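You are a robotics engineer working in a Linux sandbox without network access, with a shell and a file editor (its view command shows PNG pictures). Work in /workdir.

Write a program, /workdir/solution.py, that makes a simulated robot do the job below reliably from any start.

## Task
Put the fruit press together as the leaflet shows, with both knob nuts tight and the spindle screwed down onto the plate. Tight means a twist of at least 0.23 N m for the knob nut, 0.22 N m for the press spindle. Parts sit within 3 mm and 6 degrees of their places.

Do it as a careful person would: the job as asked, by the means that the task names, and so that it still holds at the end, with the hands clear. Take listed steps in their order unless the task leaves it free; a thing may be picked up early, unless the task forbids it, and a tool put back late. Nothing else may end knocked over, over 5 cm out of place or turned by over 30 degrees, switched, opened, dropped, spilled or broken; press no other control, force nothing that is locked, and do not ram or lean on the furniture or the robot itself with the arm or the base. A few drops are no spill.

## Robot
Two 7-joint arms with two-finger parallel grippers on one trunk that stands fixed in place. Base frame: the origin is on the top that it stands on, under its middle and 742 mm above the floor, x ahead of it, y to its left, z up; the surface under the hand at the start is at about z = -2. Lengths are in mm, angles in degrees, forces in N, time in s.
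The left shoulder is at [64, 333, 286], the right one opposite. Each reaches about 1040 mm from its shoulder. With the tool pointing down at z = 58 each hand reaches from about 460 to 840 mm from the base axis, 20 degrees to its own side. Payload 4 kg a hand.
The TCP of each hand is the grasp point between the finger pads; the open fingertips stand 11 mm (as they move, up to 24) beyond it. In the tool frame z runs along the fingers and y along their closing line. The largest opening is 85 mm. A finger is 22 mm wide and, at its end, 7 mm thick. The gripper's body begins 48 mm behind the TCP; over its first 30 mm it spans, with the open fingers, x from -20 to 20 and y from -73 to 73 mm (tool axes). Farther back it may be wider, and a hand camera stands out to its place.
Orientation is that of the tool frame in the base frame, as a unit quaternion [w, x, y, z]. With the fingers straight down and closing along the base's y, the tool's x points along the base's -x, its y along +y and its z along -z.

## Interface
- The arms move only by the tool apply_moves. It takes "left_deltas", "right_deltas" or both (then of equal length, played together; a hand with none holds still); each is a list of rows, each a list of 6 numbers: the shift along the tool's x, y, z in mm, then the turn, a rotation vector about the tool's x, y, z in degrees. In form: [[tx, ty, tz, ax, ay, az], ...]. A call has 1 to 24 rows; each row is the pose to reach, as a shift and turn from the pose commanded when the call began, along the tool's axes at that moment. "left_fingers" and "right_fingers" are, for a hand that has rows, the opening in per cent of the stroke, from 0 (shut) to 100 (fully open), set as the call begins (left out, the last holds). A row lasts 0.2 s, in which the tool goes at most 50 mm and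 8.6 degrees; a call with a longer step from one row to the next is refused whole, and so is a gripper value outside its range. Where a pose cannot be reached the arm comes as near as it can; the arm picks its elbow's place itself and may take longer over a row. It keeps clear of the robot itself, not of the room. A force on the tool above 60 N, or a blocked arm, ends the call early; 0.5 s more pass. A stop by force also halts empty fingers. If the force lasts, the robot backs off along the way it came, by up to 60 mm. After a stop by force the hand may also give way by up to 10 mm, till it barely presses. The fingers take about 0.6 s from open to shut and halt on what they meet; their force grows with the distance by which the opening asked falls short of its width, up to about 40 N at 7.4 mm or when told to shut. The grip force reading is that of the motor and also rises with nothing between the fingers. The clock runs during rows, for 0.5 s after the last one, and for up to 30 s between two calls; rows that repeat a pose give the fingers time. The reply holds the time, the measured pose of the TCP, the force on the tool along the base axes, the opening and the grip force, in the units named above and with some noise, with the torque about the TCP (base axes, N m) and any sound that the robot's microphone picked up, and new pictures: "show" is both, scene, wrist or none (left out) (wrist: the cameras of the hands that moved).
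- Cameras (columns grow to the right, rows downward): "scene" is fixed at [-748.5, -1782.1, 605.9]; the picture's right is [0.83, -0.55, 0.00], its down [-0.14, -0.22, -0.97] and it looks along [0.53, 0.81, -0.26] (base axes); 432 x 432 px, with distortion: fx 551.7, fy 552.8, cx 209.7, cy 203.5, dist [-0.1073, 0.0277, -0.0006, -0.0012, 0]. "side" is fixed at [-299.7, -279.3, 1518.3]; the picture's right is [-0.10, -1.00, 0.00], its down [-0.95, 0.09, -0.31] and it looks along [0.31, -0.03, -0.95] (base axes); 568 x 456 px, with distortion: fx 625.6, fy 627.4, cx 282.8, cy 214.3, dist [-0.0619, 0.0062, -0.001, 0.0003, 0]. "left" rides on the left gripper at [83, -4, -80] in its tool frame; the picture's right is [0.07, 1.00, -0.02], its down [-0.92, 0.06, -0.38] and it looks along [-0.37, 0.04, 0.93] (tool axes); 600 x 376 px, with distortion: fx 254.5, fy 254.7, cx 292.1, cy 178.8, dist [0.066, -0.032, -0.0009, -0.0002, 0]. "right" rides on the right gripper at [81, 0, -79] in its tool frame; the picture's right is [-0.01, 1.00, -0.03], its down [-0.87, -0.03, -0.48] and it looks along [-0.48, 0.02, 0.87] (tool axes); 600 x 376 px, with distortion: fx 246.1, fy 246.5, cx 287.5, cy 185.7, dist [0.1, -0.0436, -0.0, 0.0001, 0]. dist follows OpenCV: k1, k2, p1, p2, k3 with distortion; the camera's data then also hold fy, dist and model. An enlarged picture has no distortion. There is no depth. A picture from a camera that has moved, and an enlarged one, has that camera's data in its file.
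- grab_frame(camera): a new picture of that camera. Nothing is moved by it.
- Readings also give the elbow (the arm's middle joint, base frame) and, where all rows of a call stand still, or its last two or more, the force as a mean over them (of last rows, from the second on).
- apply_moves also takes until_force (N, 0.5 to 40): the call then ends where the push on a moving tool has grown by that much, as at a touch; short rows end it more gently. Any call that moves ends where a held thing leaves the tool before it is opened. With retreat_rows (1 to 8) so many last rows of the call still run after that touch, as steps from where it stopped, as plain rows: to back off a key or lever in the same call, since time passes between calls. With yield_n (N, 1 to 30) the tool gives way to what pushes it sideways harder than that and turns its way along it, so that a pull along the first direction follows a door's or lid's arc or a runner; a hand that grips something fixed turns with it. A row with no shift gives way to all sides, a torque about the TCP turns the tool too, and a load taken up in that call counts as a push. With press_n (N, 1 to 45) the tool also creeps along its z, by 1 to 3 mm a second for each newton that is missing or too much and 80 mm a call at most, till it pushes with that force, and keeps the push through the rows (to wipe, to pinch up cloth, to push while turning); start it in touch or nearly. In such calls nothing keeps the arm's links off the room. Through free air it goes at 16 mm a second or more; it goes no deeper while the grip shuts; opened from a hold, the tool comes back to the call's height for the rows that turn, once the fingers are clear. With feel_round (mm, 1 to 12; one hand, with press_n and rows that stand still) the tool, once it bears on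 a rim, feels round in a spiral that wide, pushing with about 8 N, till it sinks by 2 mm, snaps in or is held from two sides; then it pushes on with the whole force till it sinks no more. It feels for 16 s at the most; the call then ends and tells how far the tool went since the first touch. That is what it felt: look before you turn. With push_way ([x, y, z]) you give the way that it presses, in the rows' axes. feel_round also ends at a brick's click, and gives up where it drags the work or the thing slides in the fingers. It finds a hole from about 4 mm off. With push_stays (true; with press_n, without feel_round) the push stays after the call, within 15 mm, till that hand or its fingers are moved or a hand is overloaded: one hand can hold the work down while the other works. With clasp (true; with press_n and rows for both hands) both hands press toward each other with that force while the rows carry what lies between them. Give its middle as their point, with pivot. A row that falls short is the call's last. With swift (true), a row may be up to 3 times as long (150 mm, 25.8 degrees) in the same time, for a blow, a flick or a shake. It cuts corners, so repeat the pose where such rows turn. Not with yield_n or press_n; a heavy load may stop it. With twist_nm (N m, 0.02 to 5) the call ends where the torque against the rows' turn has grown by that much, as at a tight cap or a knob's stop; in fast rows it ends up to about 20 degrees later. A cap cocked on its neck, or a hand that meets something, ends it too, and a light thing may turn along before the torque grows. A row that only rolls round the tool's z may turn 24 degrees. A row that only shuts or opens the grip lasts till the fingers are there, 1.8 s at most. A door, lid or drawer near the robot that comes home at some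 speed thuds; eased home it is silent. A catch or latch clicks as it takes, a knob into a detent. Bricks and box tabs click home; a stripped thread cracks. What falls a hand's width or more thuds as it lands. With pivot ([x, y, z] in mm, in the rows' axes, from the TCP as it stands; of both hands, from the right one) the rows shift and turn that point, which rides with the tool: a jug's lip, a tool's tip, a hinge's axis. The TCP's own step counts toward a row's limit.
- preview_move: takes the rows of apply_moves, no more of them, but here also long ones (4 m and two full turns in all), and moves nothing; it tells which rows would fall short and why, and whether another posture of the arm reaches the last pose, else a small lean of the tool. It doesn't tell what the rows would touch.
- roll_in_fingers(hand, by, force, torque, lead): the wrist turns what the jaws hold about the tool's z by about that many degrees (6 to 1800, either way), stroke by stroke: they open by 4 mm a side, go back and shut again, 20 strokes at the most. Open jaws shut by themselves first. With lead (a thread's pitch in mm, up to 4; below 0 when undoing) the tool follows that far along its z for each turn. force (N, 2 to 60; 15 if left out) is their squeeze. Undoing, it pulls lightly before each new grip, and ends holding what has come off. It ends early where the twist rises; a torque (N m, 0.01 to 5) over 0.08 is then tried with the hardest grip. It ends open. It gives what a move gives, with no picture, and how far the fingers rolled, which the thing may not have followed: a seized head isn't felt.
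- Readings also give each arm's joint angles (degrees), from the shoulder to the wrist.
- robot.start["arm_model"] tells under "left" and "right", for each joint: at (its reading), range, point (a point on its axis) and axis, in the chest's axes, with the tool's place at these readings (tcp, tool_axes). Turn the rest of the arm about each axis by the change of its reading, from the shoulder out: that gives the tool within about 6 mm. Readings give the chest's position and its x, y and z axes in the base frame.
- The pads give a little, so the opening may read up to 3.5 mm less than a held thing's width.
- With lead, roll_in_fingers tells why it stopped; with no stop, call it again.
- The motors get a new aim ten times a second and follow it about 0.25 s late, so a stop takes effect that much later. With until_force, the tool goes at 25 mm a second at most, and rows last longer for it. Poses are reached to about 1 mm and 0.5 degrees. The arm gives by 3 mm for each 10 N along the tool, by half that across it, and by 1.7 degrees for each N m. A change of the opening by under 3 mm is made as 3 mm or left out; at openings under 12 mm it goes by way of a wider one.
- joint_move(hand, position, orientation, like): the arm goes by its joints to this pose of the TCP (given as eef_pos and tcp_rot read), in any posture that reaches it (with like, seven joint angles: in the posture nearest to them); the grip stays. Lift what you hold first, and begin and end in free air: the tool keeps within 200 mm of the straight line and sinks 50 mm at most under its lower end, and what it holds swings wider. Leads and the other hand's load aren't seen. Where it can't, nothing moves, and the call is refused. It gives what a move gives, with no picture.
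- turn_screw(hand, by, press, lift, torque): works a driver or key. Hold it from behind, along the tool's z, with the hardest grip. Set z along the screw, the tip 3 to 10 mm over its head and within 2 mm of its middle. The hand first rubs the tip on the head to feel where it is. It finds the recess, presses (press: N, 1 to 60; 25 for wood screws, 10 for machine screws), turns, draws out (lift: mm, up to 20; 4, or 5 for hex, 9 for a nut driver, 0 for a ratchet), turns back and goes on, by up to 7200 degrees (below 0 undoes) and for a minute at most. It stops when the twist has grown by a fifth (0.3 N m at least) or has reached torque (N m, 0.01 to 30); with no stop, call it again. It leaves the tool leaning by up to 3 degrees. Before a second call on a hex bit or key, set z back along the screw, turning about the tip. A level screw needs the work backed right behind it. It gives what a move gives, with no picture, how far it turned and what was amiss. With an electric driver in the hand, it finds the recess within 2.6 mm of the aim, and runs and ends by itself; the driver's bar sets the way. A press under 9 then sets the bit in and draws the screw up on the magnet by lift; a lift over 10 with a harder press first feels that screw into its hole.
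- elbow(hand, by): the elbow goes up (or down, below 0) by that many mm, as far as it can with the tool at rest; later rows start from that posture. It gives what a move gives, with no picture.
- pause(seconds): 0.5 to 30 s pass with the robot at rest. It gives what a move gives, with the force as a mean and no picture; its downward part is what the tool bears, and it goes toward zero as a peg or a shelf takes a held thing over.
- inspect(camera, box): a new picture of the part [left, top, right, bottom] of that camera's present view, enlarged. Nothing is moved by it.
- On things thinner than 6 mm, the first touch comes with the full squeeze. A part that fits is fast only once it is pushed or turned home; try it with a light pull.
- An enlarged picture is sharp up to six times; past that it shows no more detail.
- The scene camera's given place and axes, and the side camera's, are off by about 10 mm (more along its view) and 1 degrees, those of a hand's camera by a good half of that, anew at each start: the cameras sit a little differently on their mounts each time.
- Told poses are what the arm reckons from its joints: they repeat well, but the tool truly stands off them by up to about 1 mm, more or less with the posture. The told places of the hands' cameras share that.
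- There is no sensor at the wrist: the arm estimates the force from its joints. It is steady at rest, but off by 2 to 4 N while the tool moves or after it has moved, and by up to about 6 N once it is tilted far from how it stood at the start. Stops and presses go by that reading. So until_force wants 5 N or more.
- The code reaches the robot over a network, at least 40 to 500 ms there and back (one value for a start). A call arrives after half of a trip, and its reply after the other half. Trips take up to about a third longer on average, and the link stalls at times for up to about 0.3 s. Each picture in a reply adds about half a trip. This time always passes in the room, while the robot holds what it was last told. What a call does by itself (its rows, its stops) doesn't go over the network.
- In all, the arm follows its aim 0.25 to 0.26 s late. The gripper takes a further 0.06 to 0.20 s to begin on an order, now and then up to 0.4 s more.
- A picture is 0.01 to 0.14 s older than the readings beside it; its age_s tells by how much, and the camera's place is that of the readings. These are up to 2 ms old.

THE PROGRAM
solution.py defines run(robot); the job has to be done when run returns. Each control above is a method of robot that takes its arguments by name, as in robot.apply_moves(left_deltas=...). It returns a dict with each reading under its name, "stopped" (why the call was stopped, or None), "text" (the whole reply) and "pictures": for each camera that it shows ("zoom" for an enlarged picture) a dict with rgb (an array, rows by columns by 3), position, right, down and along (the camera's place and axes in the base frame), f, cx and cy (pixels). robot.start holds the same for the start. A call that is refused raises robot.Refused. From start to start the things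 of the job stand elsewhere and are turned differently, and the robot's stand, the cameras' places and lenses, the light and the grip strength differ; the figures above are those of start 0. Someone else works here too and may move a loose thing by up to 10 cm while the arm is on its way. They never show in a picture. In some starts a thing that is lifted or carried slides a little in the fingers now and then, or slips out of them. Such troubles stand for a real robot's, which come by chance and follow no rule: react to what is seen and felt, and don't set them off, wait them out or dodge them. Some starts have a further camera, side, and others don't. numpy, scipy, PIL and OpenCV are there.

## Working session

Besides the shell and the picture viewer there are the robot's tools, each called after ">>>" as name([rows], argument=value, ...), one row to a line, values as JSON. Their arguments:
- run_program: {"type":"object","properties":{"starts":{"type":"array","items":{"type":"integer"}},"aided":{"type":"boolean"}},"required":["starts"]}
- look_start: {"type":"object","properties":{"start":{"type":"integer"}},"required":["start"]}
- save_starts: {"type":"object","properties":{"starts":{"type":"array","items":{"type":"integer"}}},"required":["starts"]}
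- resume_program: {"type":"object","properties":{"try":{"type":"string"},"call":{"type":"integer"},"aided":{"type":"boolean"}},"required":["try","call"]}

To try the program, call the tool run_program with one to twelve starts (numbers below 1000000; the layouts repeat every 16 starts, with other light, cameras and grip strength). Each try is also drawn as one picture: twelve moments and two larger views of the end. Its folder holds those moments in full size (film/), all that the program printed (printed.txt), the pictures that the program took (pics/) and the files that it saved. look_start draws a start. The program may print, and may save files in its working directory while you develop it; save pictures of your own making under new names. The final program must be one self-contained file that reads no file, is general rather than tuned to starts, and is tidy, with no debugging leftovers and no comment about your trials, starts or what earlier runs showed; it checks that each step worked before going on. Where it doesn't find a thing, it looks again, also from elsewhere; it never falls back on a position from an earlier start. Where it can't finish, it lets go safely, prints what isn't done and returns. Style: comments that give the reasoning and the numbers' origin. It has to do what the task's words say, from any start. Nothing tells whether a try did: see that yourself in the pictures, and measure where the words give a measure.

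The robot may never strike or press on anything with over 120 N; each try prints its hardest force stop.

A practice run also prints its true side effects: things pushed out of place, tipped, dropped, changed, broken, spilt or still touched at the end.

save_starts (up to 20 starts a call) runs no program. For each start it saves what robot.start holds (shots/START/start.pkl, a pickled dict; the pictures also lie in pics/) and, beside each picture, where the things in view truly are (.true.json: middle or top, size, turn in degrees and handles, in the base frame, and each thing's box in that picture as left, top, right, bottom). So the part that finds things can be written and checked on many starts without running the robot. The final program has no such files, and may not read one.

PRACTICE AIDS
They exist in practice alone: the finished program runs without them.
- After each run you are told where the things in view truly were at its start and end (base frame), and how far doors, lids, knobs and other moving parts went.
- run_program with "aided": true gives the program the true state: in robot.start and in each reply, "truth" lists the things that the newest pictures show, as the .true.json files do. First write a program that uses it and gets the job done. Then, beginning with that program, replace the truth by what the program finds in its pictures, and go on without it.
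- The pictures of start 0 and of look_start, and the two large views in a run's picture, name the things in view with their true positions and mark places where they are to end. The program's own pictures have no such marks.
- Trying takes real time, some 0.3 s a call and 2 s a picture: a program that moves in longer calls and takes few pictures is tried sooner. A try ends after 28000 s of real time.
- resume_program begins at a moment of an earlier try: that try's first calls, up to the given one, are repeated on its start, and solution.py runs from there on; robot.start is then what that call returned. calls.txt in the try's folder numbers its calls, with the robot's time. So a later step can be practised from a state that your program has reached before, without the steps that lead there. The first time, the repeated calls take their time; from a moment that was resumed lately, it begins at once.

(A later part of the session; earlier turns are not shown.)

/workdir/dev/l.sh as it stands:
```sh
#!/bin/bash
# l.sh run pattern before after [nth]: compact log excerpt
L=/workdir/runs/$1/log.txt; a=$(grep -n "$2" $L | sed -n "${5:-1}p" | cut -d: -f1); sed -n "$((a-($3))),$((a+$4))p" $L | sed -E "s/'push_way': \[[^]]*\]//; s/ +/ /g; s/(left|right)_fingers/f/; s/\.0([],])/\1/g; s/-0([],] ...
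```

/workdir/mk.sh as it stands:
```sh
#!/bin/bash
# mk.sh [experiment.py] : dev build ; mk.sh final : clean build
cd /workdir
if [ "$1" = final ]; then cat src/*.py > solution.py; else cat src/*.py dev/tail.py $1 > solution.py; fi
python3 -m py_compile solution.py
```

```bash
cd /workdir && cat src/70_arm.py && cat dev/tail.py
```

```text
# ------------------------------------------------------------------------------ the arms

class Arm:
    """One arm, always used with its elbow up, in the plane of shoulder and wrist."""

    UPPER, FORE, HAND = 420.8, 314.3, 309.5  # between the joints' points in arm_model

    def __init__(self, robot, name):
        self.robot, self.name, self.side = robot, name, 1 if name == "left" else -1
        self.foot = np.array(robot.start["arm_model"][name]["point"][0]) * (1, 1, 0)
        self.shoulder = self.foot + 286 * UP
        self.mount, self.parked = Pose(), False
        self.load = self.grip = self.hold = None  # what it carries, how, and where in the tool's frame
        self.read(robot.start)
        self.aim = self.pose  # rows count from the pose last commanded
        self.first = View(robot.start["pictures"][name], self.mount, self.pose)

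    def read(self, reply):
        w, x, y, z = reply[self.name + "_tcp_rot"]
        self.pose = Pose(reply[self.name + "_eef_pos"], Rotation.from_quat([x, y, z, w]).as_matrix())
        self.opening = reply[self.name + "_opening"]
        self.angles = np.array(reply[self.name + "_joint angles"])
        self.force, self.torque = np.array(reply[self.name + "_ft_force"]), np.array(reply[self.name + "_torque"])
        if self.load:
            self.load.pose = self.pose @ self.hold

    def imagine(self, pose, opening, load=None, hold=None):
        """Gives a copy of the arm a state from which to plan."""
        self.aim, self.angles, self.opening, self.load, self.hold = pose, self.joints(pose), opening, load, hold

    def note(self, reply, aim):
        """Takes in the reply to a move toward `aim`. Returns why it stopped early, or None."""
        self.read(reply)
        self.aim = aim if aim and not reply["stopped"] else self.pose
        if self.load and ("left the tool" in reply["text"] or self.opening < self.grip.width - 7):
            load, self.load = self.load, None
            load.lost = True
            raise Trouble(f"the {load.name} slipped out of the fingers")
        return reply["stopped"]

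    # Kinematics. The right arm is the left one's mirror image.

    def joints(self, pose):
        """The joint angles for a pose, or None where the arm is too short."""
        wrist = pose.p - self.HAND * pose.R[:, 2] - self.shoulder
        bend = (wrist @ wrist - self.UPPER ** 2 - self.FORE ** 2) / (2 * self.UPPER * self.FORE)
        if abs(bend) > 1:
            return None
        bend = np.arccos(bend)
        lift = np.arctan2(np.hypot(wrist[0], wrist[1]), wrist[2]) - np.arctan2(
            self.FORE * np.sin(bend), self.UPPER + self.FORE * np.cos(bend))
        rest = (turn(z=bearing(wrist)) @ turn(y=np.degrees(lift + bend))).T @ pose.R
        angles = np.degrees([-np.arctan2(wrist[1], wrist[0]), lift, 0, bend, np.arctan2(rest[1, 2], rest[0, 2]),
                             np.arccos(np.clip(rest[2, 2], -1, 1)), np.arctan2(-rest[2, 1], rest[2, 0])])
        angles[::2] *= self.side
        return angles

    def links(self, angles):
        """The elbow, the wrist and the tool's pose at these joint angles."""
        swing, twist, roll, spin = angles[::2] * self.side
        upper = turn(z=-swing) @ turn(y=angles[1])
        fore = upper @ turn(z=twist) @ turn(y=angles[3])
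        tool = fore @ turn(z=roll) @ turn(y=angles[5]) @ turn(z=spin + 180)
        elbow = self.shoulder + self.UPPER * upper[:, 2]
        wrist = elbow + self.FORE * fore[:, 2]
        return elbow, wrist, Pose(wrist + self.HAND * tool[:, 2], tool)

    def reaches(self, pose):
        """Whether elbow and wrist are within their ranges at a pose."""
        q = self.joints(pose)
        return q is not None and 3 < q[3] < 145 and q[5] < 117 and abs(q[6]) < 172

    def strain(self, pose):
        """Grows toward the joints' ends and toward a straight elbow or wrist; infinite there."""
        q = self.joints(pose)
        if q is None:
            return np.inf
        room = np.array([150 - abs(q[0]), q[3] - 14, 144 - q[3], 115 - abs(q[4]), q[5] - 8, 115 - q[5], 168 - abs(q[6])])
        return np.inf if room.min() <= 0 else (12 / (room + 3)).sum()

    def spheres(self, pose, opening):
        """Hand, forearm and load at a pose, as centres and radii."""
        elbow, wrist, _ = self.links(self.joints(pose))
        hand, forearm = np.vstack([finger_spheres(round(opening)), PALM]), np.array(beads(wrist, elbow, 50))
        if self.load:
            hand = np.vstack([hand, np.pad(self.hold(self.load.rims()), ((0, 0), (0, 1)))])
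        return np.vstack([pose(hand[:, :3]), forearm[:, :3]]), np.r_[hand[:, 3], forearm[:, 3]]

    # Moves

    def rows(self, poses):
        """Poses as rows from the aim; their turns run on smoothly past half a turn."""
        rows, last = [], np.zeros(3)
        for pose in poses:
            step = self.aim.inverse() @ pose
            vector = turn_vector(step.R)
            last = min((vector + whole * unit(vector) for whole in (0, -360, 360)), key=lambda v: np.linalg.norm(v - last))
            rows.append(np.r_[step.p, last].tolist())
        return rows

    def way(self, goal, step=45.0, start=None):
        """A straight way in steps that keep under the rows' limits."""
        start = start or self.aim
        change = start.inverse() @ goal
        vector = turn_vector(change.R)
        rolls = np.abs(np.r_[change.p, vector[:2]]).max() < 1e-6
        count = 1 + int(max(np.linalg.norm(change.p) / step, np.linalg.norm(vector) / (23 if rolls else 8)))
        return [start @ Pose(change.p * share, turn(*vector * share)) for share in np.arange(1, count + 1) / count]

    def follow(self, poses, opening=None, **options):
        """Plays poses as rows. Returns why the robot stopped early, or None."""
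        if opening is not None:
            options[self.name + "_fingers"] = float(np.clip(100 * opening / STROKE, 0, 100))
        for first in range(0, len(poses), 24):
            part = poses[first:first + 24]
            reply = self.robot.apply_moves(**{self.name + "_deltas": self.rows(part)}, **options)
            if self.note(reply, None if "press_n" in options else part[-1]):
                return reply["stopped"]
        return None

    def roll(self, angle, step, pitch=0.0, **options):
        """Turns about the tool's own axis, following a thread of that pitch."""
        angles = np.linspace(0, angle, 1 + int(np.ceil(abs(angle) / step)))[1:]
        return self.follow([self.aim @ upright(pitch * a / 360 * UP, a) for a in angles], **options)

    def go(self, goal, step=45.0, **options):
        """A straight move through free air."""
        stopped = self.follow(self.way(goal, step) + [goal], **options)
        if not stopped and np.linalg.norm(self.pose.p - goal.p) > 2.5:
            self.aim = self.pose  # a stop or a press has left the robot's aim off its pose
            stopped = self.follow(self.way(goal, step) + [goal], **options)
        if stopped or np.linalg.norm(self.pose.p - goal.p) > 4:
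            self.aim = self.pose
            raise Trouble(f"the {self.name} hand did not arrive ({stopped or 'out of reach'})")

    def trim(self, goal, within=0.4):
        """Takes out what friction in the joints has left of the way to a goal. Tiny moves
        stick, but coming down again from a little higher repeats the same error."""
        point = self.hold.p if self.load else np.zeros(3)
        for _ in range(5):
            miss, skew = goal(point) - self.pose(point), turn_vector(goal.R @ self.pose.R.T)[2]
            if np.linalg.norm(miss[:2]) < within and abs(skew) < within:
                break
            aim = self.aim.shifted(0.7 * miss).spun(0.7 * skew)
            self.follow([aim.raised(z) for z in (5, 8, 5.3, 2.7, 0, 0)])

    def set_fingers(self, opening):
        self.follow([self.aim] * 4, opening)

    def shut(self, thing, grip):
        """The pads give, so the opening may read up to 3.5 mm under the width."""
        self.set_fingers(0)
        if not -4.5 < self.opening - grip.width < 2.5:
            raise Trouble(f"the fingers shut to {self.opening} mm, which doesn't suit the {thing.name}")

    def swing(self, goal):
        """Moves joint by joint, which unlike rows doesn't let the elbow drift aside. Arcs of at most
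        80 degrees at the foot and 50 at the elbow keep within the allowed 200 mm of the straight line."""
        start, end = self.angles, self.joints(goal)
        count = 2 + int(np.abs((end - start)[[0, 3]] / (80, 50)).max())
        stages = [(self.links(q)[2], q) for q in np.linspace(start, end, count)[1:-1]]
        for pose, angles in stages + [(goal, end)]:
            x, y, z, w = Rotation.from_matrix(pose.R).as_quat()
            stopped = self.note(self.robot.joint_move(hand=self.name, position=pose.p.tolist(),
                                                      orientation=[w, x, y, z], like=angles.tolist()), pose)
            if stopped:
                raise Trouble(f"the {self.name} arm was stopped ({stopped})")

    def station(self, azimuth, spin=0.0, reach=312.0, z=400.0, tilt=0.0):
        """A lookout high over the table. At 312 mm the upper arm stands upright."""
        return Pose(self.foot + reach * heading(azimuth) + z * UP, hand_axes(azimuth + spin, tilt))

    def facing(self, point, distance, yaw, slant=0.0):
        """The pose from which the camera looks down on a point, 15 degrees off the tool's
        axis: that is near the picture's middle, yet clear of the fingers."""
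        axes = hand_axes(yaw, 15 + slant)
        return Pose(point - axes @ (self.eye + distance * turn(y=-15)[:, 2]), axes)

    def park(self):
        """Stands up like a candle, which leaves the whole table to the other arm."""
        if not self.parked:
            self.swing(self.links(np.array([0, 0, 0, 20.0, 0, 30, 0]))[2])
            self.parked = True

    def unpark(self):
        if self.parked:
            self.swing(self.station(0))
            self.parked = False

    # Pictures

    @property
    def eye(self):
        """The camera's place in the tool's frame."""
        return self.first.tool.inverse()(self.first.eye.p)

    def calibrate(self, views):
        """Finds how the camera truly sits on the hand, and corrects the views. Far landmarks fix
        its place only to a few millimetres. So that is taken from the fingertips, and the
        landmarks then tell how it is turned about those."""
        misses, tips = landmark_misses(views), Pose(self.first.told.inverse()(self.first.tool.p))

        def adopt(mount, count):
            x = np.zeros(count)
            for softness in (10, 3, 1):  # one pixel is about 4 mrad
                x = least_squares(lambda x: np.r_[misses(mount(x)), x / 10], x, loss="cauchy", f_scale=softness, xtol=1e-4).x
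            self.mount = mount(x)
            for view in views + [self.first]:
                view.eye = view.told @ self.mount
        adopt(lambda x: Pose(x[:3], turn(*x[3:])), 6)
        placed = self.mount.shifted(-self.first.told.R.T @ self.first.tool.R @ fingertip_offset(views))
        adopt(lambda x: tips @ Pose(R=turn(*x)) @ tips.inverse() @ placed, 3)

    def look(self):
        return View(self.robot.grab_frame(camera=self.name)["pictures"][self.name], self.mount, self.pose)

    def zoom(self, points, margin):
        """An enlarged picture of points and `margin` mm around them."""
        around = np.vstack([points + margin * heading(a) for a in range(0, 360, 45)])
        pixels = self.first.project((self.first.tool @ self.pose.inverse())(around))
        low = np.clip(pixels.min(0), 0, self.first.size - 50)
        high = np.clip(pixels.max(0), low + 50, self.first.size)
        reply = self.robot.inspect(camera=self.name, box=np.r_[low, high].tolist())
        return View(reply["pictures"]["zoom"], self.mount, self.pose)


def look_from(stations):
    """Moves arms together, each to its pose in `stations`, and returns a view from each."""
    ways = {arm: arm.way(pose) for arm, pose in stations.items()}
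    count = max(map(len, ways.values())) + 2  # the picture may be older than the readings
    rows = {arm.name + "_deltas": arm.rows(way + way[-1:] * (count - len(way))) for arm, way in ways.items()}
    reply = next(iter(stations)).robot.apply_moves(show="wrist", **rows)
    for arm, pose in stations.items():
        arm.note(reply, pose)
    return {arm: View(reply["pictures"][arm.name], arm.mount, arm.pose) for arm in stations}


# ---- dev harness
import pickle,time,os,traceback
np.set_printoptions(suppress=True,precision=2,linewidth=200)
_LOG=open('log.txt','w');_N=[0];_CL=[0,0]
def log(*a):print(f'[{_CL[1]} {_CL[0]:.0f}s]',*a,file=_LOG,flush=True)
_print=print
def print(*a,**k):
    if 'file' in k:return _print(*a,**k)
    log('P',*a)
    if VERBOSE or str(a[0]).startswith(('Trouble','Not done','The press','END','left')):_print(*a,**k)
VERBOSE=False
class _Robot:
    def __init__(s,r):s.r=r;s.start=r.start;s.Refused=r.Refused
    def __getstate__(s):return {}
    def __setstate__(s,d):pass
    def __getattr__(s,n):
        if n.startswith('__'):raise AttributeError(n)
        def f(**k):
            try:r=getattr(s.r,n)(**k)
            except s.Refused as e:log('  REFUSED',n,e);raise
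            _CL[0]=r.get('clock',_CL[0]);_CL[1]+=1
            if r.get('truth'):_TR[:]=r['truth']
            h=k.get('hand') or ('left' if 'left_deltas' in k else 'right')
            if n not in('inspect','grab_frame','preview_move'):
                rows=k.get(h+'_deltas');o={a:(round(b,1) if isinstance(b,float) else b) for a,b in k.items() if a not in('left_deltas','right_deltas','hand','position','orientation','like')}
                t=[l for l in r['text'].split('\n') if l and not l.startswith(('left_','right_','chest','clock','left joints','right joints'))]
                log('   ',n[:5],h[0],(len(rows),np.round(rows[-1],1).tolist()) if rows else '',o or '','->',r[h+'_eef_pos'],'F',r[h+'_ft_force'],'Tz',r[h+'_torque'][2],'op',r[h+'_opening'],r[h+'_grip_force'],'q3',r[h+'_joint angles'][2],'q7',r[h+'_joint angles'][6],r['stopped'] or '',t or '')
            return r
        return f
_TR=[];_LAST={}
_settle=settle
def settle(trace,views,*a,**k):
    x,sup=_settle(trace,views,*a,**k);w=weakest(views[0],trace(x,views[0]),sup[0])
    if w<_LAST.get('w',0):return x,sup
    _LAST.update(w=w,x=x,sup=sup[0],o=trace(x,views[0]),v=views[0],all=[(v,trace(x,v),u) for v,u in zip(views,sup)]);return x,sup
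_MID={'stave':(3.2,0,59),'stave ring':(11,0,11.5),'iron hoop':(0,0,11.1),'pressing plate':(0,0,51.5),'cross beam':(0,0,16),'knob nut':(0,0,9),'press spindle':(0,0,48)}
def _err(thing,pose):
    T=[t for t in _TR if t['name']==thing.name]
    if not T or thing.name not in _MID:return ''
    m=pose(thing.scale*np.array(_MID[thing.name]));t=min(T,key=lambda t:np.linalg.norm(t['centre']-m));return f"TRUE-fit {(t['centre']-m).round(1).tolist()} tilt {t['tilt']}"
_measure=Bench.measure
def _m(self,arm,thing,spread,reach,frame=None,*a,**k):
    if k.get("views"):return _measure(self,arm,thing,spread,reach,frame,*a,**k)
    _LAST.clear();p0=thing.pose;pose,seen=_measure(self,arm,thing,spread,reach,frame,*a,**k);_N[0]+=1
    for i,(v,o,su) in enumerate(_LAST.get('all',[])):
        _N[0]+=i>0;im=v.rgb[:,:,::-1].copy()
        for p,u in zip(v.project(o[:,:3]),su):
            if abs(p).max()<5000:cv2.circle(im,tuple(np.round(p*16).astype(int).tolist()),16,(0,255,0) if u>0 else (0,0,255),-1,cv2.LINE_AA,4)
        cv2.putText(im,f'{_N[0]} {seen:.2f}',(5,22),0,0.7,(0,255,255),2);cv2.imwrite(f'f{_N[0]:03d}.jpg',im)
        rgb=v.rgb;v.rgb=cv2.imencode('.jpg',rgb[:,:,::-1],[1,97,cv2.IMWRITE_JPEG_SAMPLING_FACTOR,cv2.IMWRITE_JPEG_SAMPLING_FACTOR_444])[1]
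        with open('fits.pkl','ab') as f:_dump(dict(n=_N[0],view=v,things=self.things,thing=thing,opening=arm.opening,spread=spread,reach=reach,frame=frame,held=arm.load is thing,pose=pose,seen=seen,truth=list(_TR)),f)
        v.rgb=rgb
    log('  fit',_N[0],thing.name,'HELD' if arm.load is thing else '',f'{seen:.2f}',len(_LAST.get('o',[])),'x',_LAST.get('x'),'at',pose.p,f'yaw {pose.yaw:.1f} lean {pose.lean:.1f}',f'({len(a[0])} guesses)' if a and len(a[0])>1 else '',_err(thing,pose))
    return pose,seen
Bench.measure=_m
class _P(pickle.Pickler):
    def persistent_id(s,o):
        if isinstance(o,type) and globals().get(o.__name__) is o and o.__module__==Pose.__module__:return o.__name__
        if isinstance(o,_Robot):return '_R'
        if isinstance(o,Chart):return '_NONE'
class _U(pickle.Unpickler):
    def persistent_load(s,n):return globals()[n]
_NONE=None
def _dump(o,f):_P(f).dump(o)
def checkpoint(job,name):
    log('CHECKPOINT',name,_CL[1])
    with open(f'ck_{name}.pkl','wb') as f:_dump(job,f)
def restore(path):
    job=_U(open(path,'rb')).load()
    for a in job.arms:a.read(_R.start)
    return job
_take=Job.take
def _t(self,thing,plan,*a,**k):
    g=plan.grip.pose;log('TAKE',thing.name,thing.pose.p,plan.arm.name,f'cost {plan.cost:.1f} grip',g.p,f'yaw {g.yaw:.0f} tilt {np.degrees(np.arcsin(g.R[2,0])):.0f}');return _take(self,thing,plan,*a,**k)
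Job.take=_t
_pin=Bench.pinpoint
def _p(self,thing,stance):
    _LAST.clear();r=_pin(self,thing,stance);S=[]
    for v,o,u in _LAST.get('all',[]):
        _N[0]+=1;im=v.rgb[:,:,::-1].copy();S.append(weakest(v,o,u))
        for p,w in zip(v.project(o[:,:3]),u):
            if abs(p).max()<5000:cv2.circle(im,tuple(np.round(p*16).astype(int).tolist()),16,(0,255,0) if w>0 else (0,0,255),-1,cv2.LINE_AA,4)
        cv2.putText(im,f'{_N[0]} {S[-1]:.2f}',(5,22),0,0.7,(0,255,255),2);cv2.imwrite(f'f{_N[0]:03d}.jpg',im)
        rgb=v.rgb;v.rgb=cv2.imencode('.jpg',rgb[:,:,::-1],[1,97,cv2.IMWRITE_JPEG_SAMPLING_FACTOR,cv2.IMWRITE_JPEG_SAMPLING_FACTOR_444])[1]
        with open('fits.pkl','ab') as f:_dump(dict(n=_N[0],view=v,things=self.things,thing=thing,opening=85,pin=True,held=False,pose=thing.pose,seen=S[-1],truth=list(_TR)),f)
        v.rgb=rgb
    log('  pin',_N[0],thing.name,np.array(S),'x',_LAST.get('x'),'at',thing.pose.p);return r
Bench.pinpoint=_p
_work=Job.work
def _w(self,name,step,tries=4):
    _JOB[:]=[self]
    checkpoint(self,name.split(' ',1)[1].replace(' ','') if name.startswith('the') else name.replace(' ',''));log('STEP',name);return _work(self,name,step,tries)
Job.work=_w
def finish(job,first,last=99,tries=2):
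    steps=job.steps()[first:last]
    while steps and job.work(*steps[0],tries):del steps[0]
    print('left',[n for n,_ in steps])
_JOB=[]
def verdict(job):
    T={}
    for cam in ('scene',job.arms[0].name):
        for t in _R.grab_frame(camera=cam)['truth']:T[t['name'],tuple(t['centre'])]=t
    if not hasattr(job,'studs'):return
    s=job.scale;P=job.press.pose;o=[];W={}
    N={'stave ring':[(11,0,37.5)],'iron hoop':[(0,0,127.1)],'pressing plate':[(0,0,100.5)],'cross beam':[(0,0,184)],'knob nut':[(0,y,201) for y in(-103,103)],'press spindle':[(0,0,200)],'stave':[55.25*heading(a)+90*UP for a in range(0,360,45)]}
    for t in T.values():
        if t['name'] in N:
            d=min((P.inverse()(t['centre'])-s*np.array(n) for n in N[t['name']]),key=np.linalg.norm);W.setdefault(t['name'],[]).append((np.linalg.norm(d),t['tilt']));log('end',t['name'],d,t['tilt'])
    print('END',' '.join(f"{k.split()[-1]}{len(v) if len(N[k])>1 else ''}:{max(a for a,_ in v):.1f}/{max(b for _,b in v)}" for k,v in W.items()))
_run=run
def run(robot):
    global _R
    _R=_Robot(robot);t=time.time()
    try:(globals().get('main') or _run)(_R)
    except Exception:log(traceback.format_exc());_print(traceback.format_exc()[-600:])
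    if _TR and _JOB:verdict(_JOB[0])
    log('real',round(time.time()-t),'cpu',round(time.process_time()),'MB',__import__('resource').getrusage(0).ru_maxrss//1024)
```

```bash
cd /workdir && ./mk.sh && ls runs | tail -3 && df -h . | tail -1 && du -sh runs
```

```text
071_start39
071_start40
071_start41
/dev/vda        252G   11G   71G  13% /
8.9G	runs
```

>>> run_program(starts=[42,43,44,45,46,47,48], aided=true)

```text
start 42: the program ran to its end; ended at 1885 s after 937 calls; force stops 0; side effects: none; picture: runs/072_start42/film.png
truly, at the start (base frame, mm): stave ring middle [293.0, 86.0, 2.0], turned -84.0 degrees; stave middle [179.0, -367.0, 50.0], turned 101.0 degrees; stave middle [188.0, -413.0, 50.0], turned 101.0 degrees; stave middle [197.0, -459.0, 50.0], turned 101.0 degrees; stave middle [206.0, -505.0, 50.0], turned 101.0 degrees; stave middle [237.0, -356.0, 50.0], turned -82.0 degrees; stave middle [245.0, -402.0, 50.0], turned -79.0 degrees; stave middle [254.0, -448.0, 50.0], turned -79.0 degrees; stave middle [263.0, -494.0, 50.0], turned -79.0 degrees; iron hoop middle [474.0, -624.0, 1.0], turned -103.0 degrees; pressing plate middle [478.0, -325.0, 39.0], turned -67.0 degrees; cross beam middle [120.0, -21.0, 6.0], turned -96.0 degrees; knob nut middle [162.0, 224.0, -1.0], turned -103.0 degrees; knob nut middle [74.0, 185.0, -1.0], turned -109.0 degrees; press spindle middle [313.0, 264.0, 41.0], turned -52.0 degrees; leaflet middle [604.0, 14.0, 119.0], turned -91.0 degrees
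truly, at the end (base frame, mm): stave ring middle [366.0, -144.0, 26.0], turned -79.0 degrees; stave middle [346.0, -95.0, 75.0], turned 11.0 degrees; stave middle [406.0, -136.0, 75.0], turned -79.0 degrees; stave middle [398.0, -174.0, 75.0], turned -125.0 degrees; stave middle [366.0, -196.0, 75.0], turned -169.0 degrees; stave middle [305.0, -156.0, 75.0], turned 101.0 degrees; stave middle [384.0, -103.0, 75.0], turned -34.0 degrees; stave middle [327.0, -188.0, 75.0], turned 147.0 degrees; stave middle [313.0, -117.0, 75.0], turned 56.0 degrees; iron hoop middle [354.0, -145.0, 110.0], turned -29.0 degrees; pressing plate middle [356.0, -145.0, 85.0], turned -36.0 degrees; cross beam middle [356.0, -145.0, 163.0], turned -80.0 degrees; knob nut middle [373.0, -240.0, 179.0], turned 48.0 degrees; knob nut middle [338.0, -50.0, 179.0], turned 64.0 degrees; press spindle middle [356.0, -145.0, 178.0], turned 78.0 degrees; leaflet middle [604.0, 14.0, 119.0], turned -91.0 degrees
The press is put together and tight.
END ring:1.6/0 stave8:2.0/1 hoop:2.2/0 plate:1.1/0 beam:0.9/0 nut2:1.2/0 spindle:1.0/0

start 43: the program ran to its end; ended at 1823 s after 1020 calls; force stops 0; side effects: none; picture: runs/072_start43/film.png
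truly, at the start (base frame, mm): stave ring middle [232.0, -472.0, 5.0], turned -61.0 degrees; stave middle [191.0, -167.0, 53.0], turned 102.0 degrees; stave middle [200.0, -212.0, 53.0], turned 102.0 degrees; stave middle [209.0, -257.0, 53.0], turned 102.0 degrees; stave middle [219.0, -303.0, 53.0], turned 102.0 degrees; stave middle [247.0, -155.0, 53.0], turned -78.0 degrees; stave middle [257.0, -200.0, 53.0], turned -78.0 degrees; stave middle [266.0, -246.0, 53.0], turned -78.0 degrees; stave middle [276.0, -291.0, 53.0], turned -78.0 degrees; iron hoop middle [411.0, 219.0, 4.0], turned -39.0 degrees; pressing plate middle [364.0, 338.0, 42.0], turned -100.0 degrees; cross beam middle [127.0, 122.0, 9.0], turned -77.0 degrees; knob nut middle [167.0, 274.0, 2.0], turned -90.0 degrees; knob nut middle [111.0, 403.0, 2.0], turned -98.0 degrees; press spindle middle [437.0, -336.0, 44.0], turned 177.0 degrees; spindle block middle [437.0, -336.0, 14.0], turned -101.0 degrees
truly, at the end (base frame, mm): stave ring middle [371.0, -57.0, 29.0], turned -80.0 degrees; stave middle [331.0, -101.0, 78.0], turned 145.0 degrees; stave middle [310.0, -67.0, 78.0], turned 99.0 degrees; stave middle [319.0, -30.0, 78.0], turned 55.0 degrees; stave middle [352.0, -9.0, 78.0], turned 11.0 degrees; stave middle [370.0, -110.0, 78.0], turned -170.0 degrees; stave middle [410.0, -51.0, 78.0], turned -80.0 degrees; stave middle [403.0, -88.0, 78.0], turned -125.0 degrees; stave middle [390.0, -17.0, 78.0], turned -35.0 degrees; iron hoop middle [361.0, -60.0, 112.0], turned -6.0 degrees; pressing plate middle [361.0, -59.0, 87.0], turned -130.0 degrees; cross beam middle [361.0, -58.0, 165.0], turned -80.0 degrees; knob nut middle [377.0, -153.0, 180.0], turned -22.0 degrees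; knob nut middle [345.0, 35.0, 180.0], turned 100.0 degrees; press spindle middle [361.0, -58.0, 180.0], turned 32.0 degrees; leaflet middle [602.0, -152.0, 130.0], turned -83.0 degrees
Trouble with the stave ring: the stave ring had to be looked for
The press is put together and tight.
END ring:1.0/0 stave8:1.6/1 hoop:0.7/0 plate:0.6/0 beam:1.7/0 nut2:0.8/0 spindle:1.8/0

start 44: the program ran to its end; ended at 2150 s after 996 calls; force stops 0; side effects: none; picture: runs/072_start44/film.png
truly, at the start (base frame, mm): stave ring middle [268.0, 15.0, 9.0], turned -57.0 degrees; stave middle [236.0, -441.0, 59.0], turned 120.0 degrees; stave middle [260.0, -482.0, 59.0], turned 116.0 degrees; stave middle [283.0, -524.0, 59.0], turned 123.0 degrees; stave middle [307.0, -566.0, 59.0], turned 120.0 degrees; stave middle [288.0, -411.0, 59.0], turned -60.0 degrees; stave middle [312.0, -453.0, 59.0], turned -60.0 degrees; stave middle [336.0, -494.0, 59.0], turned -60.0 degrees; stave middle [359.0, -536.0, 59.0], turned -60.0 degrees; iron hoop middle [497.0, -674.0, 9.0], turned -78.0 degrees; pressing plate middle [142.0, 160.0, 48.0], turned -35.0 degrees; cross beam middle [111.0, -226.0, 13.0], turned -52.0 degrees; knob nut middle [90.0, 95.0, 7.0], turned -35.0 degrees; knob nut middle [-29.0, 94.0, 7.0], turned -90.0 degrees; press spindle middle [600.0, -340.0, 50.0], turned 79.0 degrees; leaflet middle [556.0, 89.0, 136.0], turned -51.0 degrees
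truly, at the end (base frame, mm): stave ring middle [379.0, -184.0, 34.0], turned -53.0 degrees; stave middle [328.0, -222.0, 85.0], turned 126.0 degrees; stave middle [363.0, -243.0, 85.0], turned 172.0 degrees; stave middle [423.0, -198.0, 85.0], turned -98.0 degrees; stave middle [402.0, -233.0, 85.0], turned -143.0 degrees; stave middle [413.0, -159.0, 85.0], turned -53.0 degrees; stave middle [378.0, -138.0, 85.0], turned -9.0 degrees; stave middle [318.0, -182.0, 85.0], turned 82.0 degrees; stave middle [339.0, -148.0, 85.0], turned 36.0 degrees; iron hoop middle [371.0, -190.0, 120.0], turned -19.0 degrees; pressing plate middle [371.0, -189.0, 95.0], turned -80.0 degrees; cross beam middle [371.0, -190.0, 175.0], turned 126.0 degrees; knob nut middle [429.0, -269.0, 191.0], turned -47.0 degrees; knob nut middle [311.0, -110.0, 191.0], turned -147.0 degrees; press spindle middle [371.0, -190.0, 191.0], turned -60.0 degrees; leaflet middle [556.0, 89.0, 136.0], turned -51.0 degrees
Trouble with the stave ring: the stave ring had to be looked for
Trouble with the beam: the cross beam slipped out of the fingers
Trouble with the beam: the cross beam slipped out of the fingers
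The press is put together and tight.
END ring:1.2/0 stave8:1.5/1 hoop:1.5/0 plate:1.5/0 beam:1.4/0 nut2:0.6/0 spindle:1.5/0

start 45: the program ran to its end; ended at 1962 s after 1182 calls; force stops 0; side effects: none; picture: runs/072_start45/film.png
truly, at the start (base frame, mm): stave ring middle [611.0, 359.0, 8.0], turned -158.0 degrees; stave middle [150.0, 300.0, 57.0], turned 70.0 degrees; stave middle [134.0, 256.0, 57.0], turned 70.0 degrees; stave middle [119.0, 211.0, 57.0], turned 70.0 degrees; stave middle [103.0, 167.0, 57.0], turned 73.0 degrees; stave middle [206.0, 280.0, 57.0], turned -110.0 degrees; stave middle [190.0, 236.0, 57.0], turned -110.0 degrees; stave middle [174.0, 191.0, 57.0], turned -110.0 degrees; stave middle [158.0, 147.0, 57.0], turned -110.0 degrees; iron hoop middle [116.0, -191.0, 8.0], turned -171.0 degrees; pressing plate middle [679.0, 495.0, 46.0], turned -103.0 degrees; cross beam middle [405.0, 526.0, 12.0], turned -143.0 degrees; knob nut middle [590.0, 575.0, 6.0], turned -139.0 degrees; knob nut middle [581.0, 687.0, 6.0], turned -178.0 degrees; press spindle middle [314.0, 67.0, 48.0], turned -64.0 degrees; spindle block middle [314.0, 67.0, 17.0], turned -166.0 degrees
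truly, at the end (base frame, mm): stave ring middle [430.0, 192.0, 33.0], turned -130.0 degrees; stave middle [389.0, 160.0, 83.0], turned 141.0 degrees; stave middle [455.0, 238.0, 82.0], turned -40.0 degrees; stave middle [462.0, 165.0, 82.0], turned -130.0 degrees; stave middle [382.0, 232.0, 82.0], turned 50.0 degrees; stave middle [370.0, 194.0, 82.0], turned 95.0 degrees; stave middle [427.0, 147.0, 82.0], turned -176.0 degrees; stave middle [474.0, 203.0, 82.0], turned -85.0 degrees; stave middle [418.0, 250.0, 82.0], turned 5.0 degrees; iron hoop middle [423.0, 200.0, 118.0], turned -109.0 degrees; pressing plate middle [423.0, 200.0, 92.0], turned -144.0 degrees; cross beam middle [423.0, 199.0, 171.0], turned -130.0 degrees; knob nut middle [359.0, 125.0, 187.0], turned 43.0 degrees; knob nut middle [485.0, 273.0, 187.0], turned 19.0 degrees; press spindle middle [423.0, 199.0, 187.0], turned -17.0 degrees; spindle block middle [314.0, 67.0, 17.0], turned -166.0 degrees
Trouble with stave 2: the left hand did not arrive (out of reach)
Trouble with the hoop: the iron hoop had to be looked for
The press is put together and tight.
END ring:0.7/0 stave8:1.4/2 hoop:1.4/1 plate:1.1/0 beam:0.9/0 nut2:0.4/0 spindle:1.3/0

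start 46: the program ran to its end; ended at 2302 s after 1221 calls; force stops 0; side effects: none; picture: runs/072_start46/film.png
truly, at the start (base frame, mm): stave ring middle [247.0, 12.0, 5.0], turned -63.0 degrees; stave middle [329.0, -418.0, 53.0], turned 111.0 degrees; stave middle [345.0, -461.0, 53.0], turned 111.0 degrees; stave middle [361.0, -504.0, 53.0], turned 111.0 degrees; stave middle [378.0, -548.0, 53.0], turned 111.0 degrees; stave middle [383.0, -397.0, 53.0], turned -69.0 degrees; stave middle [399.0, -440.0, 53.0], turned -69.0 degrees; stave middle [415.0, -484.0, 53.0], turned -69.0 degrees; stave middle [432.0, -527.0, 53.0], turned -69.0 degrees; iron hoop middle [533.0, -665.0, 5.0], turned -76.0 degrees; pressing plate middle [125.0, 178.0, 42.0], turned -58.0 degrees; cross beam middle [126.0, -153.0, 9.0], turned -57.0 degrees; knob nut middle [82.0, 6.0, 3.0], turned -56.0 degrees; knob nut middle [44.0, 166.0, 3.0], turned -82.0 degrees; press spindle middle [531.0, -324.0, 44.0], turned 50.0 degrees; leaflet middle [611.0, -46.0, 137.0], turned -49.0 degrees
truly, at the end (base frame, mm): stave ring middle [374.0, -190.0, 29.0], turned -55.0 degrees; stave middle [325.0, -226.0, 78.0], turned 125.0 degrees; stave middle [316.0, -188.0, 78.0], turned 80.0 degrees; stave middle [357.0, -246.0, 78.0], turned 170.0 degrees; stave middle [416.0, -205.0, 78.0], turned -100.0 degrees; stave middle [375.0, -147.0, 78.0], turned -10.0 degrees; stave middle [408.0, -167.0, 78.0], turned -54.0 degrees; stave middle [395.0, -238.0, 78.0], turned -145.0 degrees; stave middle [337.0, -155.0, 78.0], turned 36.0 degrees; iron hoop middle [367.0, -198.0, 112.0], turned 58.0 degrees; pressing plate middle [366.0, -197.0, 88.0],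 turned -103.0 degrees; cross beam middle [365.0, -196.0, 165.0], turned 125.0 degrees; knob nut middle [310.0, -119.0, 181.0], turned 128.0 degrees; knob nut middle [420.0, -275.0, 181.0], turned 103.0 degrees; press spindle middle [365.0, -196.0, 180.0], turned -130.0 degrees; leaflet middle [611.0, -46.0, 137.0], turned -49.0 degrees
Trouble with knob nut 1: the knob nut slipped out of the fingers
Trouble with knob nut 1: the knob nut had to be looked for
The press is put together and tight.
END ring:1.2/0 stave8:1.8/1 hoop:2.2/0 plate:1.0/0 beam:0.9/0 nut2:0.6/0 spindle:1.0/0

start 47: the program ran to its end; ended at 1760 s after 960 calls; force stops 0; side effects: none; picture: runs/072_start47/film.png
truly, at the start (base frame, mm): stave ring middle [332.0, 83.0, 7.0], turned -69.0 degrees; stave middle [261.0, -326.0, 58.0], turned 80.0 degrees; stave middle [257.0, -375.0, 58.0], turned 87.0 degrees; stave middle [252.0, -425.0, 58.0], turned 85.0 degrees; stave middle [248.0, -474.0, 58.0], turned 85.0 degrees; stave middle [323.0, -331.0, 58.0], turned -95.0 degrees; stave middle [318.0, -381.0, 58.0], turned -95.0 degrees; stave middle [314.0, -430.0, 58.0], turned -95.0 degrees; stave middle [310.0, -480.0, 58.0], turned -99.0 degrees; iron hoop middle [459.0, -599.0, 6.0], turned -93.0 degrees; pressing plate middle [440.0, -395.0, 46.0], turned -85.0 degrees; cross beam middle [164.0, 18.0, 11.0], turned -73.0 degrees; knob nut middle [42.0, 185.0, 4.0], turned -73.0 degrees; knob nut middle [211.0, 229.0, 4.0], turned -77.0 degrees; press spindle middle [304.0, 265.0, 49.0], turned 104.0 degrees; leaflet middle [607.0, -147.0, 131.0], turned -74.0 degrees
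truly, at the end (base frame, mm): stave ring middle [364.0, -136.0, 32.0], turned -80.0 degrees; stave middle [344.0, -84.0, 84.0], turned 10.0 degrees; stave middle [299.0, -148.0, 85.0], turned 100.0 degrees; stave middle [322.0, -183.0, 84.0], turned 145.0 degrees; stave middle [363.0, -191.0, 84.0], turned -170.0 degrees; stave middle [408.0, -129.0, 84.0], turned -80.0 degrees; stave middle [399.0, -169.0, 84.0], turned -125.0 degrees; stave middle [385.0, -93.0, 84.0], turned -35.0 degrees; stave middle [309.0, -106.0, 84.0], turned 56.0 degrees; iron hoop middle [353.0, -137.0, 122.0], turned 41.0 degrees; pressing plate middle [354.0, -138.0, 95.0], turned -34.0 degrees; cross beam middle [354.0, -138.0, 178.0], turned -80.0 degrees; knob nut middle [336.0, -37.0, 195.0], turned -129.0 degrees; knob nut middle [372.0, -238.0, 195.0], turned -150.0 degrees; press spindle middle [354.0, -138.0, 194.0], turned 57.0 degrees; leaflet middle [607.0, -147.0, 131.0], turned -74.0 degrees
Trouble with the stave ring: the stave ring had to be looked for
The press is put together and tight.
END ring:0.5/0 stave8:1.3/1 hoop:1.4/0 plate:0.5/0 beam:0.8/0 nut2:1.0/0 spindle:0.9/0

start 48: the program ran to its end; ended at 1852 s after 919 calls; force stops 0; side effects: none; picture: runs/072_start48/film.png
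truly, at the start (base frame, mm): stave ring middle [199.0, -766.0, 9.0], turned -91.0 degrees; stave middle [139.0, -482.0, 57.0], turned 49.0 degrees; stave middle [108.0, -518.0, 57.0], turned 49.0 degrees; stave middle [78.0, -553.0, 57.0], turned 49.0 degrees; stave middle [48.0, -588.0, 57.0], turned 49.0 degrees; stave middle [183.0, -520.0, 57.0], turned -128.0 degrees; stave middle [152.0, -555.0, 57.0], turned -131.0 degrees; stave middle [122.0, -591.0, 57.0], turned -131.0 degrees; stave middle [92.0, -626.0, 57.0], turned -131.0 degrees; iron hoop middle [304.0, -48.0, 8.0], turned -105.0 degrees; pressing plate middle [340.0, 133.0, 46.0], turned -63.0 degrees; cross beam middle [122.0, -67.0, 13.0], turned -95.0 degrees; knob nut middle [155.0, 217.0, 6.0], turned -84.0 degrees; knob nut middle [258.0, 179.0, 6.0], turned -114.0 degrees; press spindle middle [293.0, -550.0, 48.0], turned 132.0 degrees; leaflet middle [498.0, -239.0, 138.0], turned -90.0 degrees
truly, at the end (base frame, mm): stave ring middle [288.0, -290.0, 33.0], turned -93.0 degrees; stave middle [329.0, -293.0, 82.0], turned -93.0 degrees; stave middle [239.0, -324.0, 82.0], turned 132.0 degrees; stave middle [312.0, -328.0, 82.0], turned -137.0 degrees; stave middle [275.0, -341.0, 82.0], turned 178.0 degrees; stave middle [316.0, -255.0, 82.0], turned -48.0 degrees; stave middle [244.0, -251.0, 82.0], turned 42.0 degrees; stave middle [226.0, -287.0, 82.0], turned 87.0 degrees; stave middle [280.0, -238.0, 82.0], turned -3.0 degrees; iron hoop middle [277.0, -289.0, 117.0], turned -173.0 degrees; pressing plate middle [277.0, -289.0, 91.0], turned -105.0 degrees; cross beam middle [277.0, -288.0, 169.0], turned -93.0 degrees; knob nut middle [281.0, -193.0, 184.0], turned 112.0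 degrees; knob nut middle [273.0, -384.0, 184.0], turned 65.0 degrees; press spindle middle [277.0, -288.0, 184.0], turned 109.0 degrees; leaflet middle [498.0, -239.0, 138.0], turned -90.0 degrees
Trouble with the stave ring: the stave ring had to be looked for
The press is put together and tight.
END ring:1.6/0 stave8:2.5/0 hoop:1.6/1 plate:0.5/0 beam:1.3/0 nut2:0.7/0 spindle:1.4/0
```

```bash
cd /workdir && for s in 42 46 48; do echo == $s; grep -h "\] end " runs/072_start$s/log.txt | sed 's/^\[[^]]*\] end //' | tr '\n' ';'; echo; grep -h "P hoop\|P lean" runs/072_start$s/log.txt | tail -3; done; dev/l.sh 072_start45 "did not arrive" 12 8 | cut -c1-260
```

```text
== 42
stave ring [-0.14 -1.19  1.05] 0;stave [-0.47 -1.08  0.89] 0;stave [-0.78 -0.7   0.89] 0;stave [-0.5   0.01  0.89] 1;stave [ 0.58 -0.57  0.89] 0;stave [-0.27 -1.75  0.89] 0;stave [-1.17 -0.79  0.89] 0;stave [ 0.3  -0.67  0.89] 0;stave [-0.37 -1.47  0.89] 0;iron hoop [-1.82  0.04  1.15] 0;pressing plate [ 0.15 -0.33  1.06] 0;cross beam [ 0.15 -0.33  0.87] 0;knob nut [-0.65 -0.39  0.95] 0;knob nut [-0.04 -0.09  0.95] 0;press spindle [ 0.15 -0.33  0.89] 0;
[461 864s] P lean [-0.59  1.93  0.04] -43
[506 942s] P hoop [-0.65  0.61 -0.25] [0.51 0.31] [ 0.6  -0.45] 0.0
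[514 942s] P lean [-0.39  1.87  0.  ] -43
== 46
stave ring [ 1.04  0.56 -0.08] 0;stave [ 1.63 -0.75  0.27] 0;stave [ 1.11 -0.67  0.27] 0;stave [1.34 0.69 0.27] 0;stave [0.79 0.35 0.27] 0;stave [ 0.56 -1.02  0.27] 0;stave [ 1.09 -0.15  0.27] 0;stave [0.84 0.4  0.27] 0;stave [ 1.06 -0.72  0.27] 1;iron hoop [ 0.91 -1.97 -0.1 ] 0;pressing plate [ 0.66 -0.57  0.55] 0;cross beam [0.42 0.82 0.18] 0;knob nut [-0.35  0.01  0.43] 0;knob nut [ 0.03 -0.01  0.43] 0;press spindle [0.42 0.82 0.36] 0;
[704 1207s] P lean [ 1.66 -0.77 -0.07] 89
[747 1273s] P hoop [ 1.73 -0.99 -0.69] [-0.17  0.03] [0.12 0.48] 0.7
[755 1273s] P lean [ 1.84 -0.6  -0.15] 89
== 48
stave ring [ 1.33 -0.62  0.49] 0;stave [ 1.42 -1.89  0.85] 0;stave [ 0.21 -0.46  0.85] 0;stave [ 0.91 -1.37  0.85] 0;stave [ 0.69 -0.93  0.85] 0;stave [ 1.82 -0.67  0.85] 0;stave [2.12 0.28 0.85] 0;stave [ 0.65 -0.24  0.85] 0;stave [ 1.34 -0.2   0.85] 0;iron hoop [ 0.5  -0.09  1.47] 1;pressing plate [ 0.5  -0.09  0.12] 0;cross beam [0.45 0.91 0.75] 0;knob nut [ 0.44  0.56 -0.01] 0;knob nut [ 0.51  0.27 -0.01] 0;press spindle [0.45 0.91 0.92] 0;
[469 893s] P lean [ 0.77 -1.29 -0.02] -1
[510 959s] P hoop [-0.2  -0.02  0.12] [-0.93 -0.21] [-0.44 -0.3 ] -0.4
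[518 959s] P lean [ 0.84 -0.98 -0.02] -1
[93] l (4,[0,0,0,0,0,0]) {f: 24.0} -> [464.6,171.8,135.8] F [0.4,1.2,-0.5] Tz 0.16 op 20.3 0.1 
[94] l (7,[-28.2,0,-64.1,0,0,0]) -> [463.6,171.1,200.7] F [0.1,0.6,-1.2] Tz 0.11 op 20.3 0.1 
[95] fit 22 stave 0.90 173 x [ 0.27 0.86 -0.05 0. 0. 0.09] at [460.29 168.05 26.46] yaw -40.2 lean 0.0 TRUE-fit [0.4,-0.1,-0.2] tilt 0
[95] CHECKPOINT stave2 95
[95] STEP stave 2
[95] TAKE stave [156.96 299.49 1. ] left cost 24.5 grip [ 0.94 -9.71 106. ] yaw -90 tilt -48
[96] l (7,[-68.8,0,-156.1,0,0,0]) -> [463.7,171.4,371.8] F [2.4,1.2,-0.2] Tz -0.03 op 20.3 0.2 
[97] joint l -> [170.1,306.4,371.4] F [1.5,1.3,-1.4] Tz 0.08 op 20.3 0.1 
[98] l (15,[143.2,-10.9,131.2,0,0,0]) {f: 24.0} -> [159.6,308.7,176.9] F [0,1.3,1] Tz 0.17 op 20.3 0.1 
[99] fit 23 stave 0.95 142 x [3.66 1.35 0.18 0. 0. 0.6 ] at [153.06 299.54 1.19] yaw 159.6 lean 0.0 TRUE-fit [-0.2,-0.6,0.1] tilt 0
[100] l (8,[22.7,-3.8,22.3,-0.4,0,-0.4]) {until_force: 12} -> [156.5,308.7,150.5] F [-2.1,1,-0.8] Tz 0.36 op 20.3 0.0 ["left hand out of reach,approached as far as the ar
[101] l (3,[3.9,-1,3.6,0.1,0,-0.2]) {until_force: 12} -> [156.5,308.7,150.6] F [-2.1,1,-0.7] Tz 0.36 op 20.3 0.2 ["left hand out of reach,approached as far as the arm can
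[101] P Trouble with stave 2: the left hand did not arrive (out of reach)
[102] l (4,[0,0,0,0,0,0]) {f: 33.3} -> [156.5,308.7,150.6] F [-2.1,0.9,-0.8] Tz 0.35 op 28.5 0.1 
[103] l (13,[-52,0.3,-46.9,0,0,0]) -> [156.5,309.4,220.9] F [-0.5,2.1,-0.7] Tz 0.14 op 28.5 0.1 
[103] TAKE stave [140.04 255.41 1. ] left cost 18.8 grip [ 0.94 6.92 108.34] yaw 90 tilt -32
[104] l (5,[10.3,105.5,-10.8,0,0,0]) -> [260.9,285.6,219.8] F [0.3,1.4,-0.1] Tz 0.21 op 28.5 0.0 
[105] l (4,[0,0,0,0,0,0]) {f: 24.0} -> [260.8,285.7,219.8] F [0.4,1.5,-0.2] Tz 0.2 op 20.3 0.1 
[106] joint l -> [187,259,189.4] F [-0.6,0,0] Tz 0.08 op 20.3 0.0 
[107] joint l -> [206.1,176.2,191] F [0.7,1.2,0] Tz 0.1 op 20.3 0.0 
[108] l (9,[-30.3,90.6,32.9,0,0,0]) {f: 24.0} -> [137,249.5,179.5] F [1.5,1.2,1.3] Tz 0.07 op 20.3 0.1 
```

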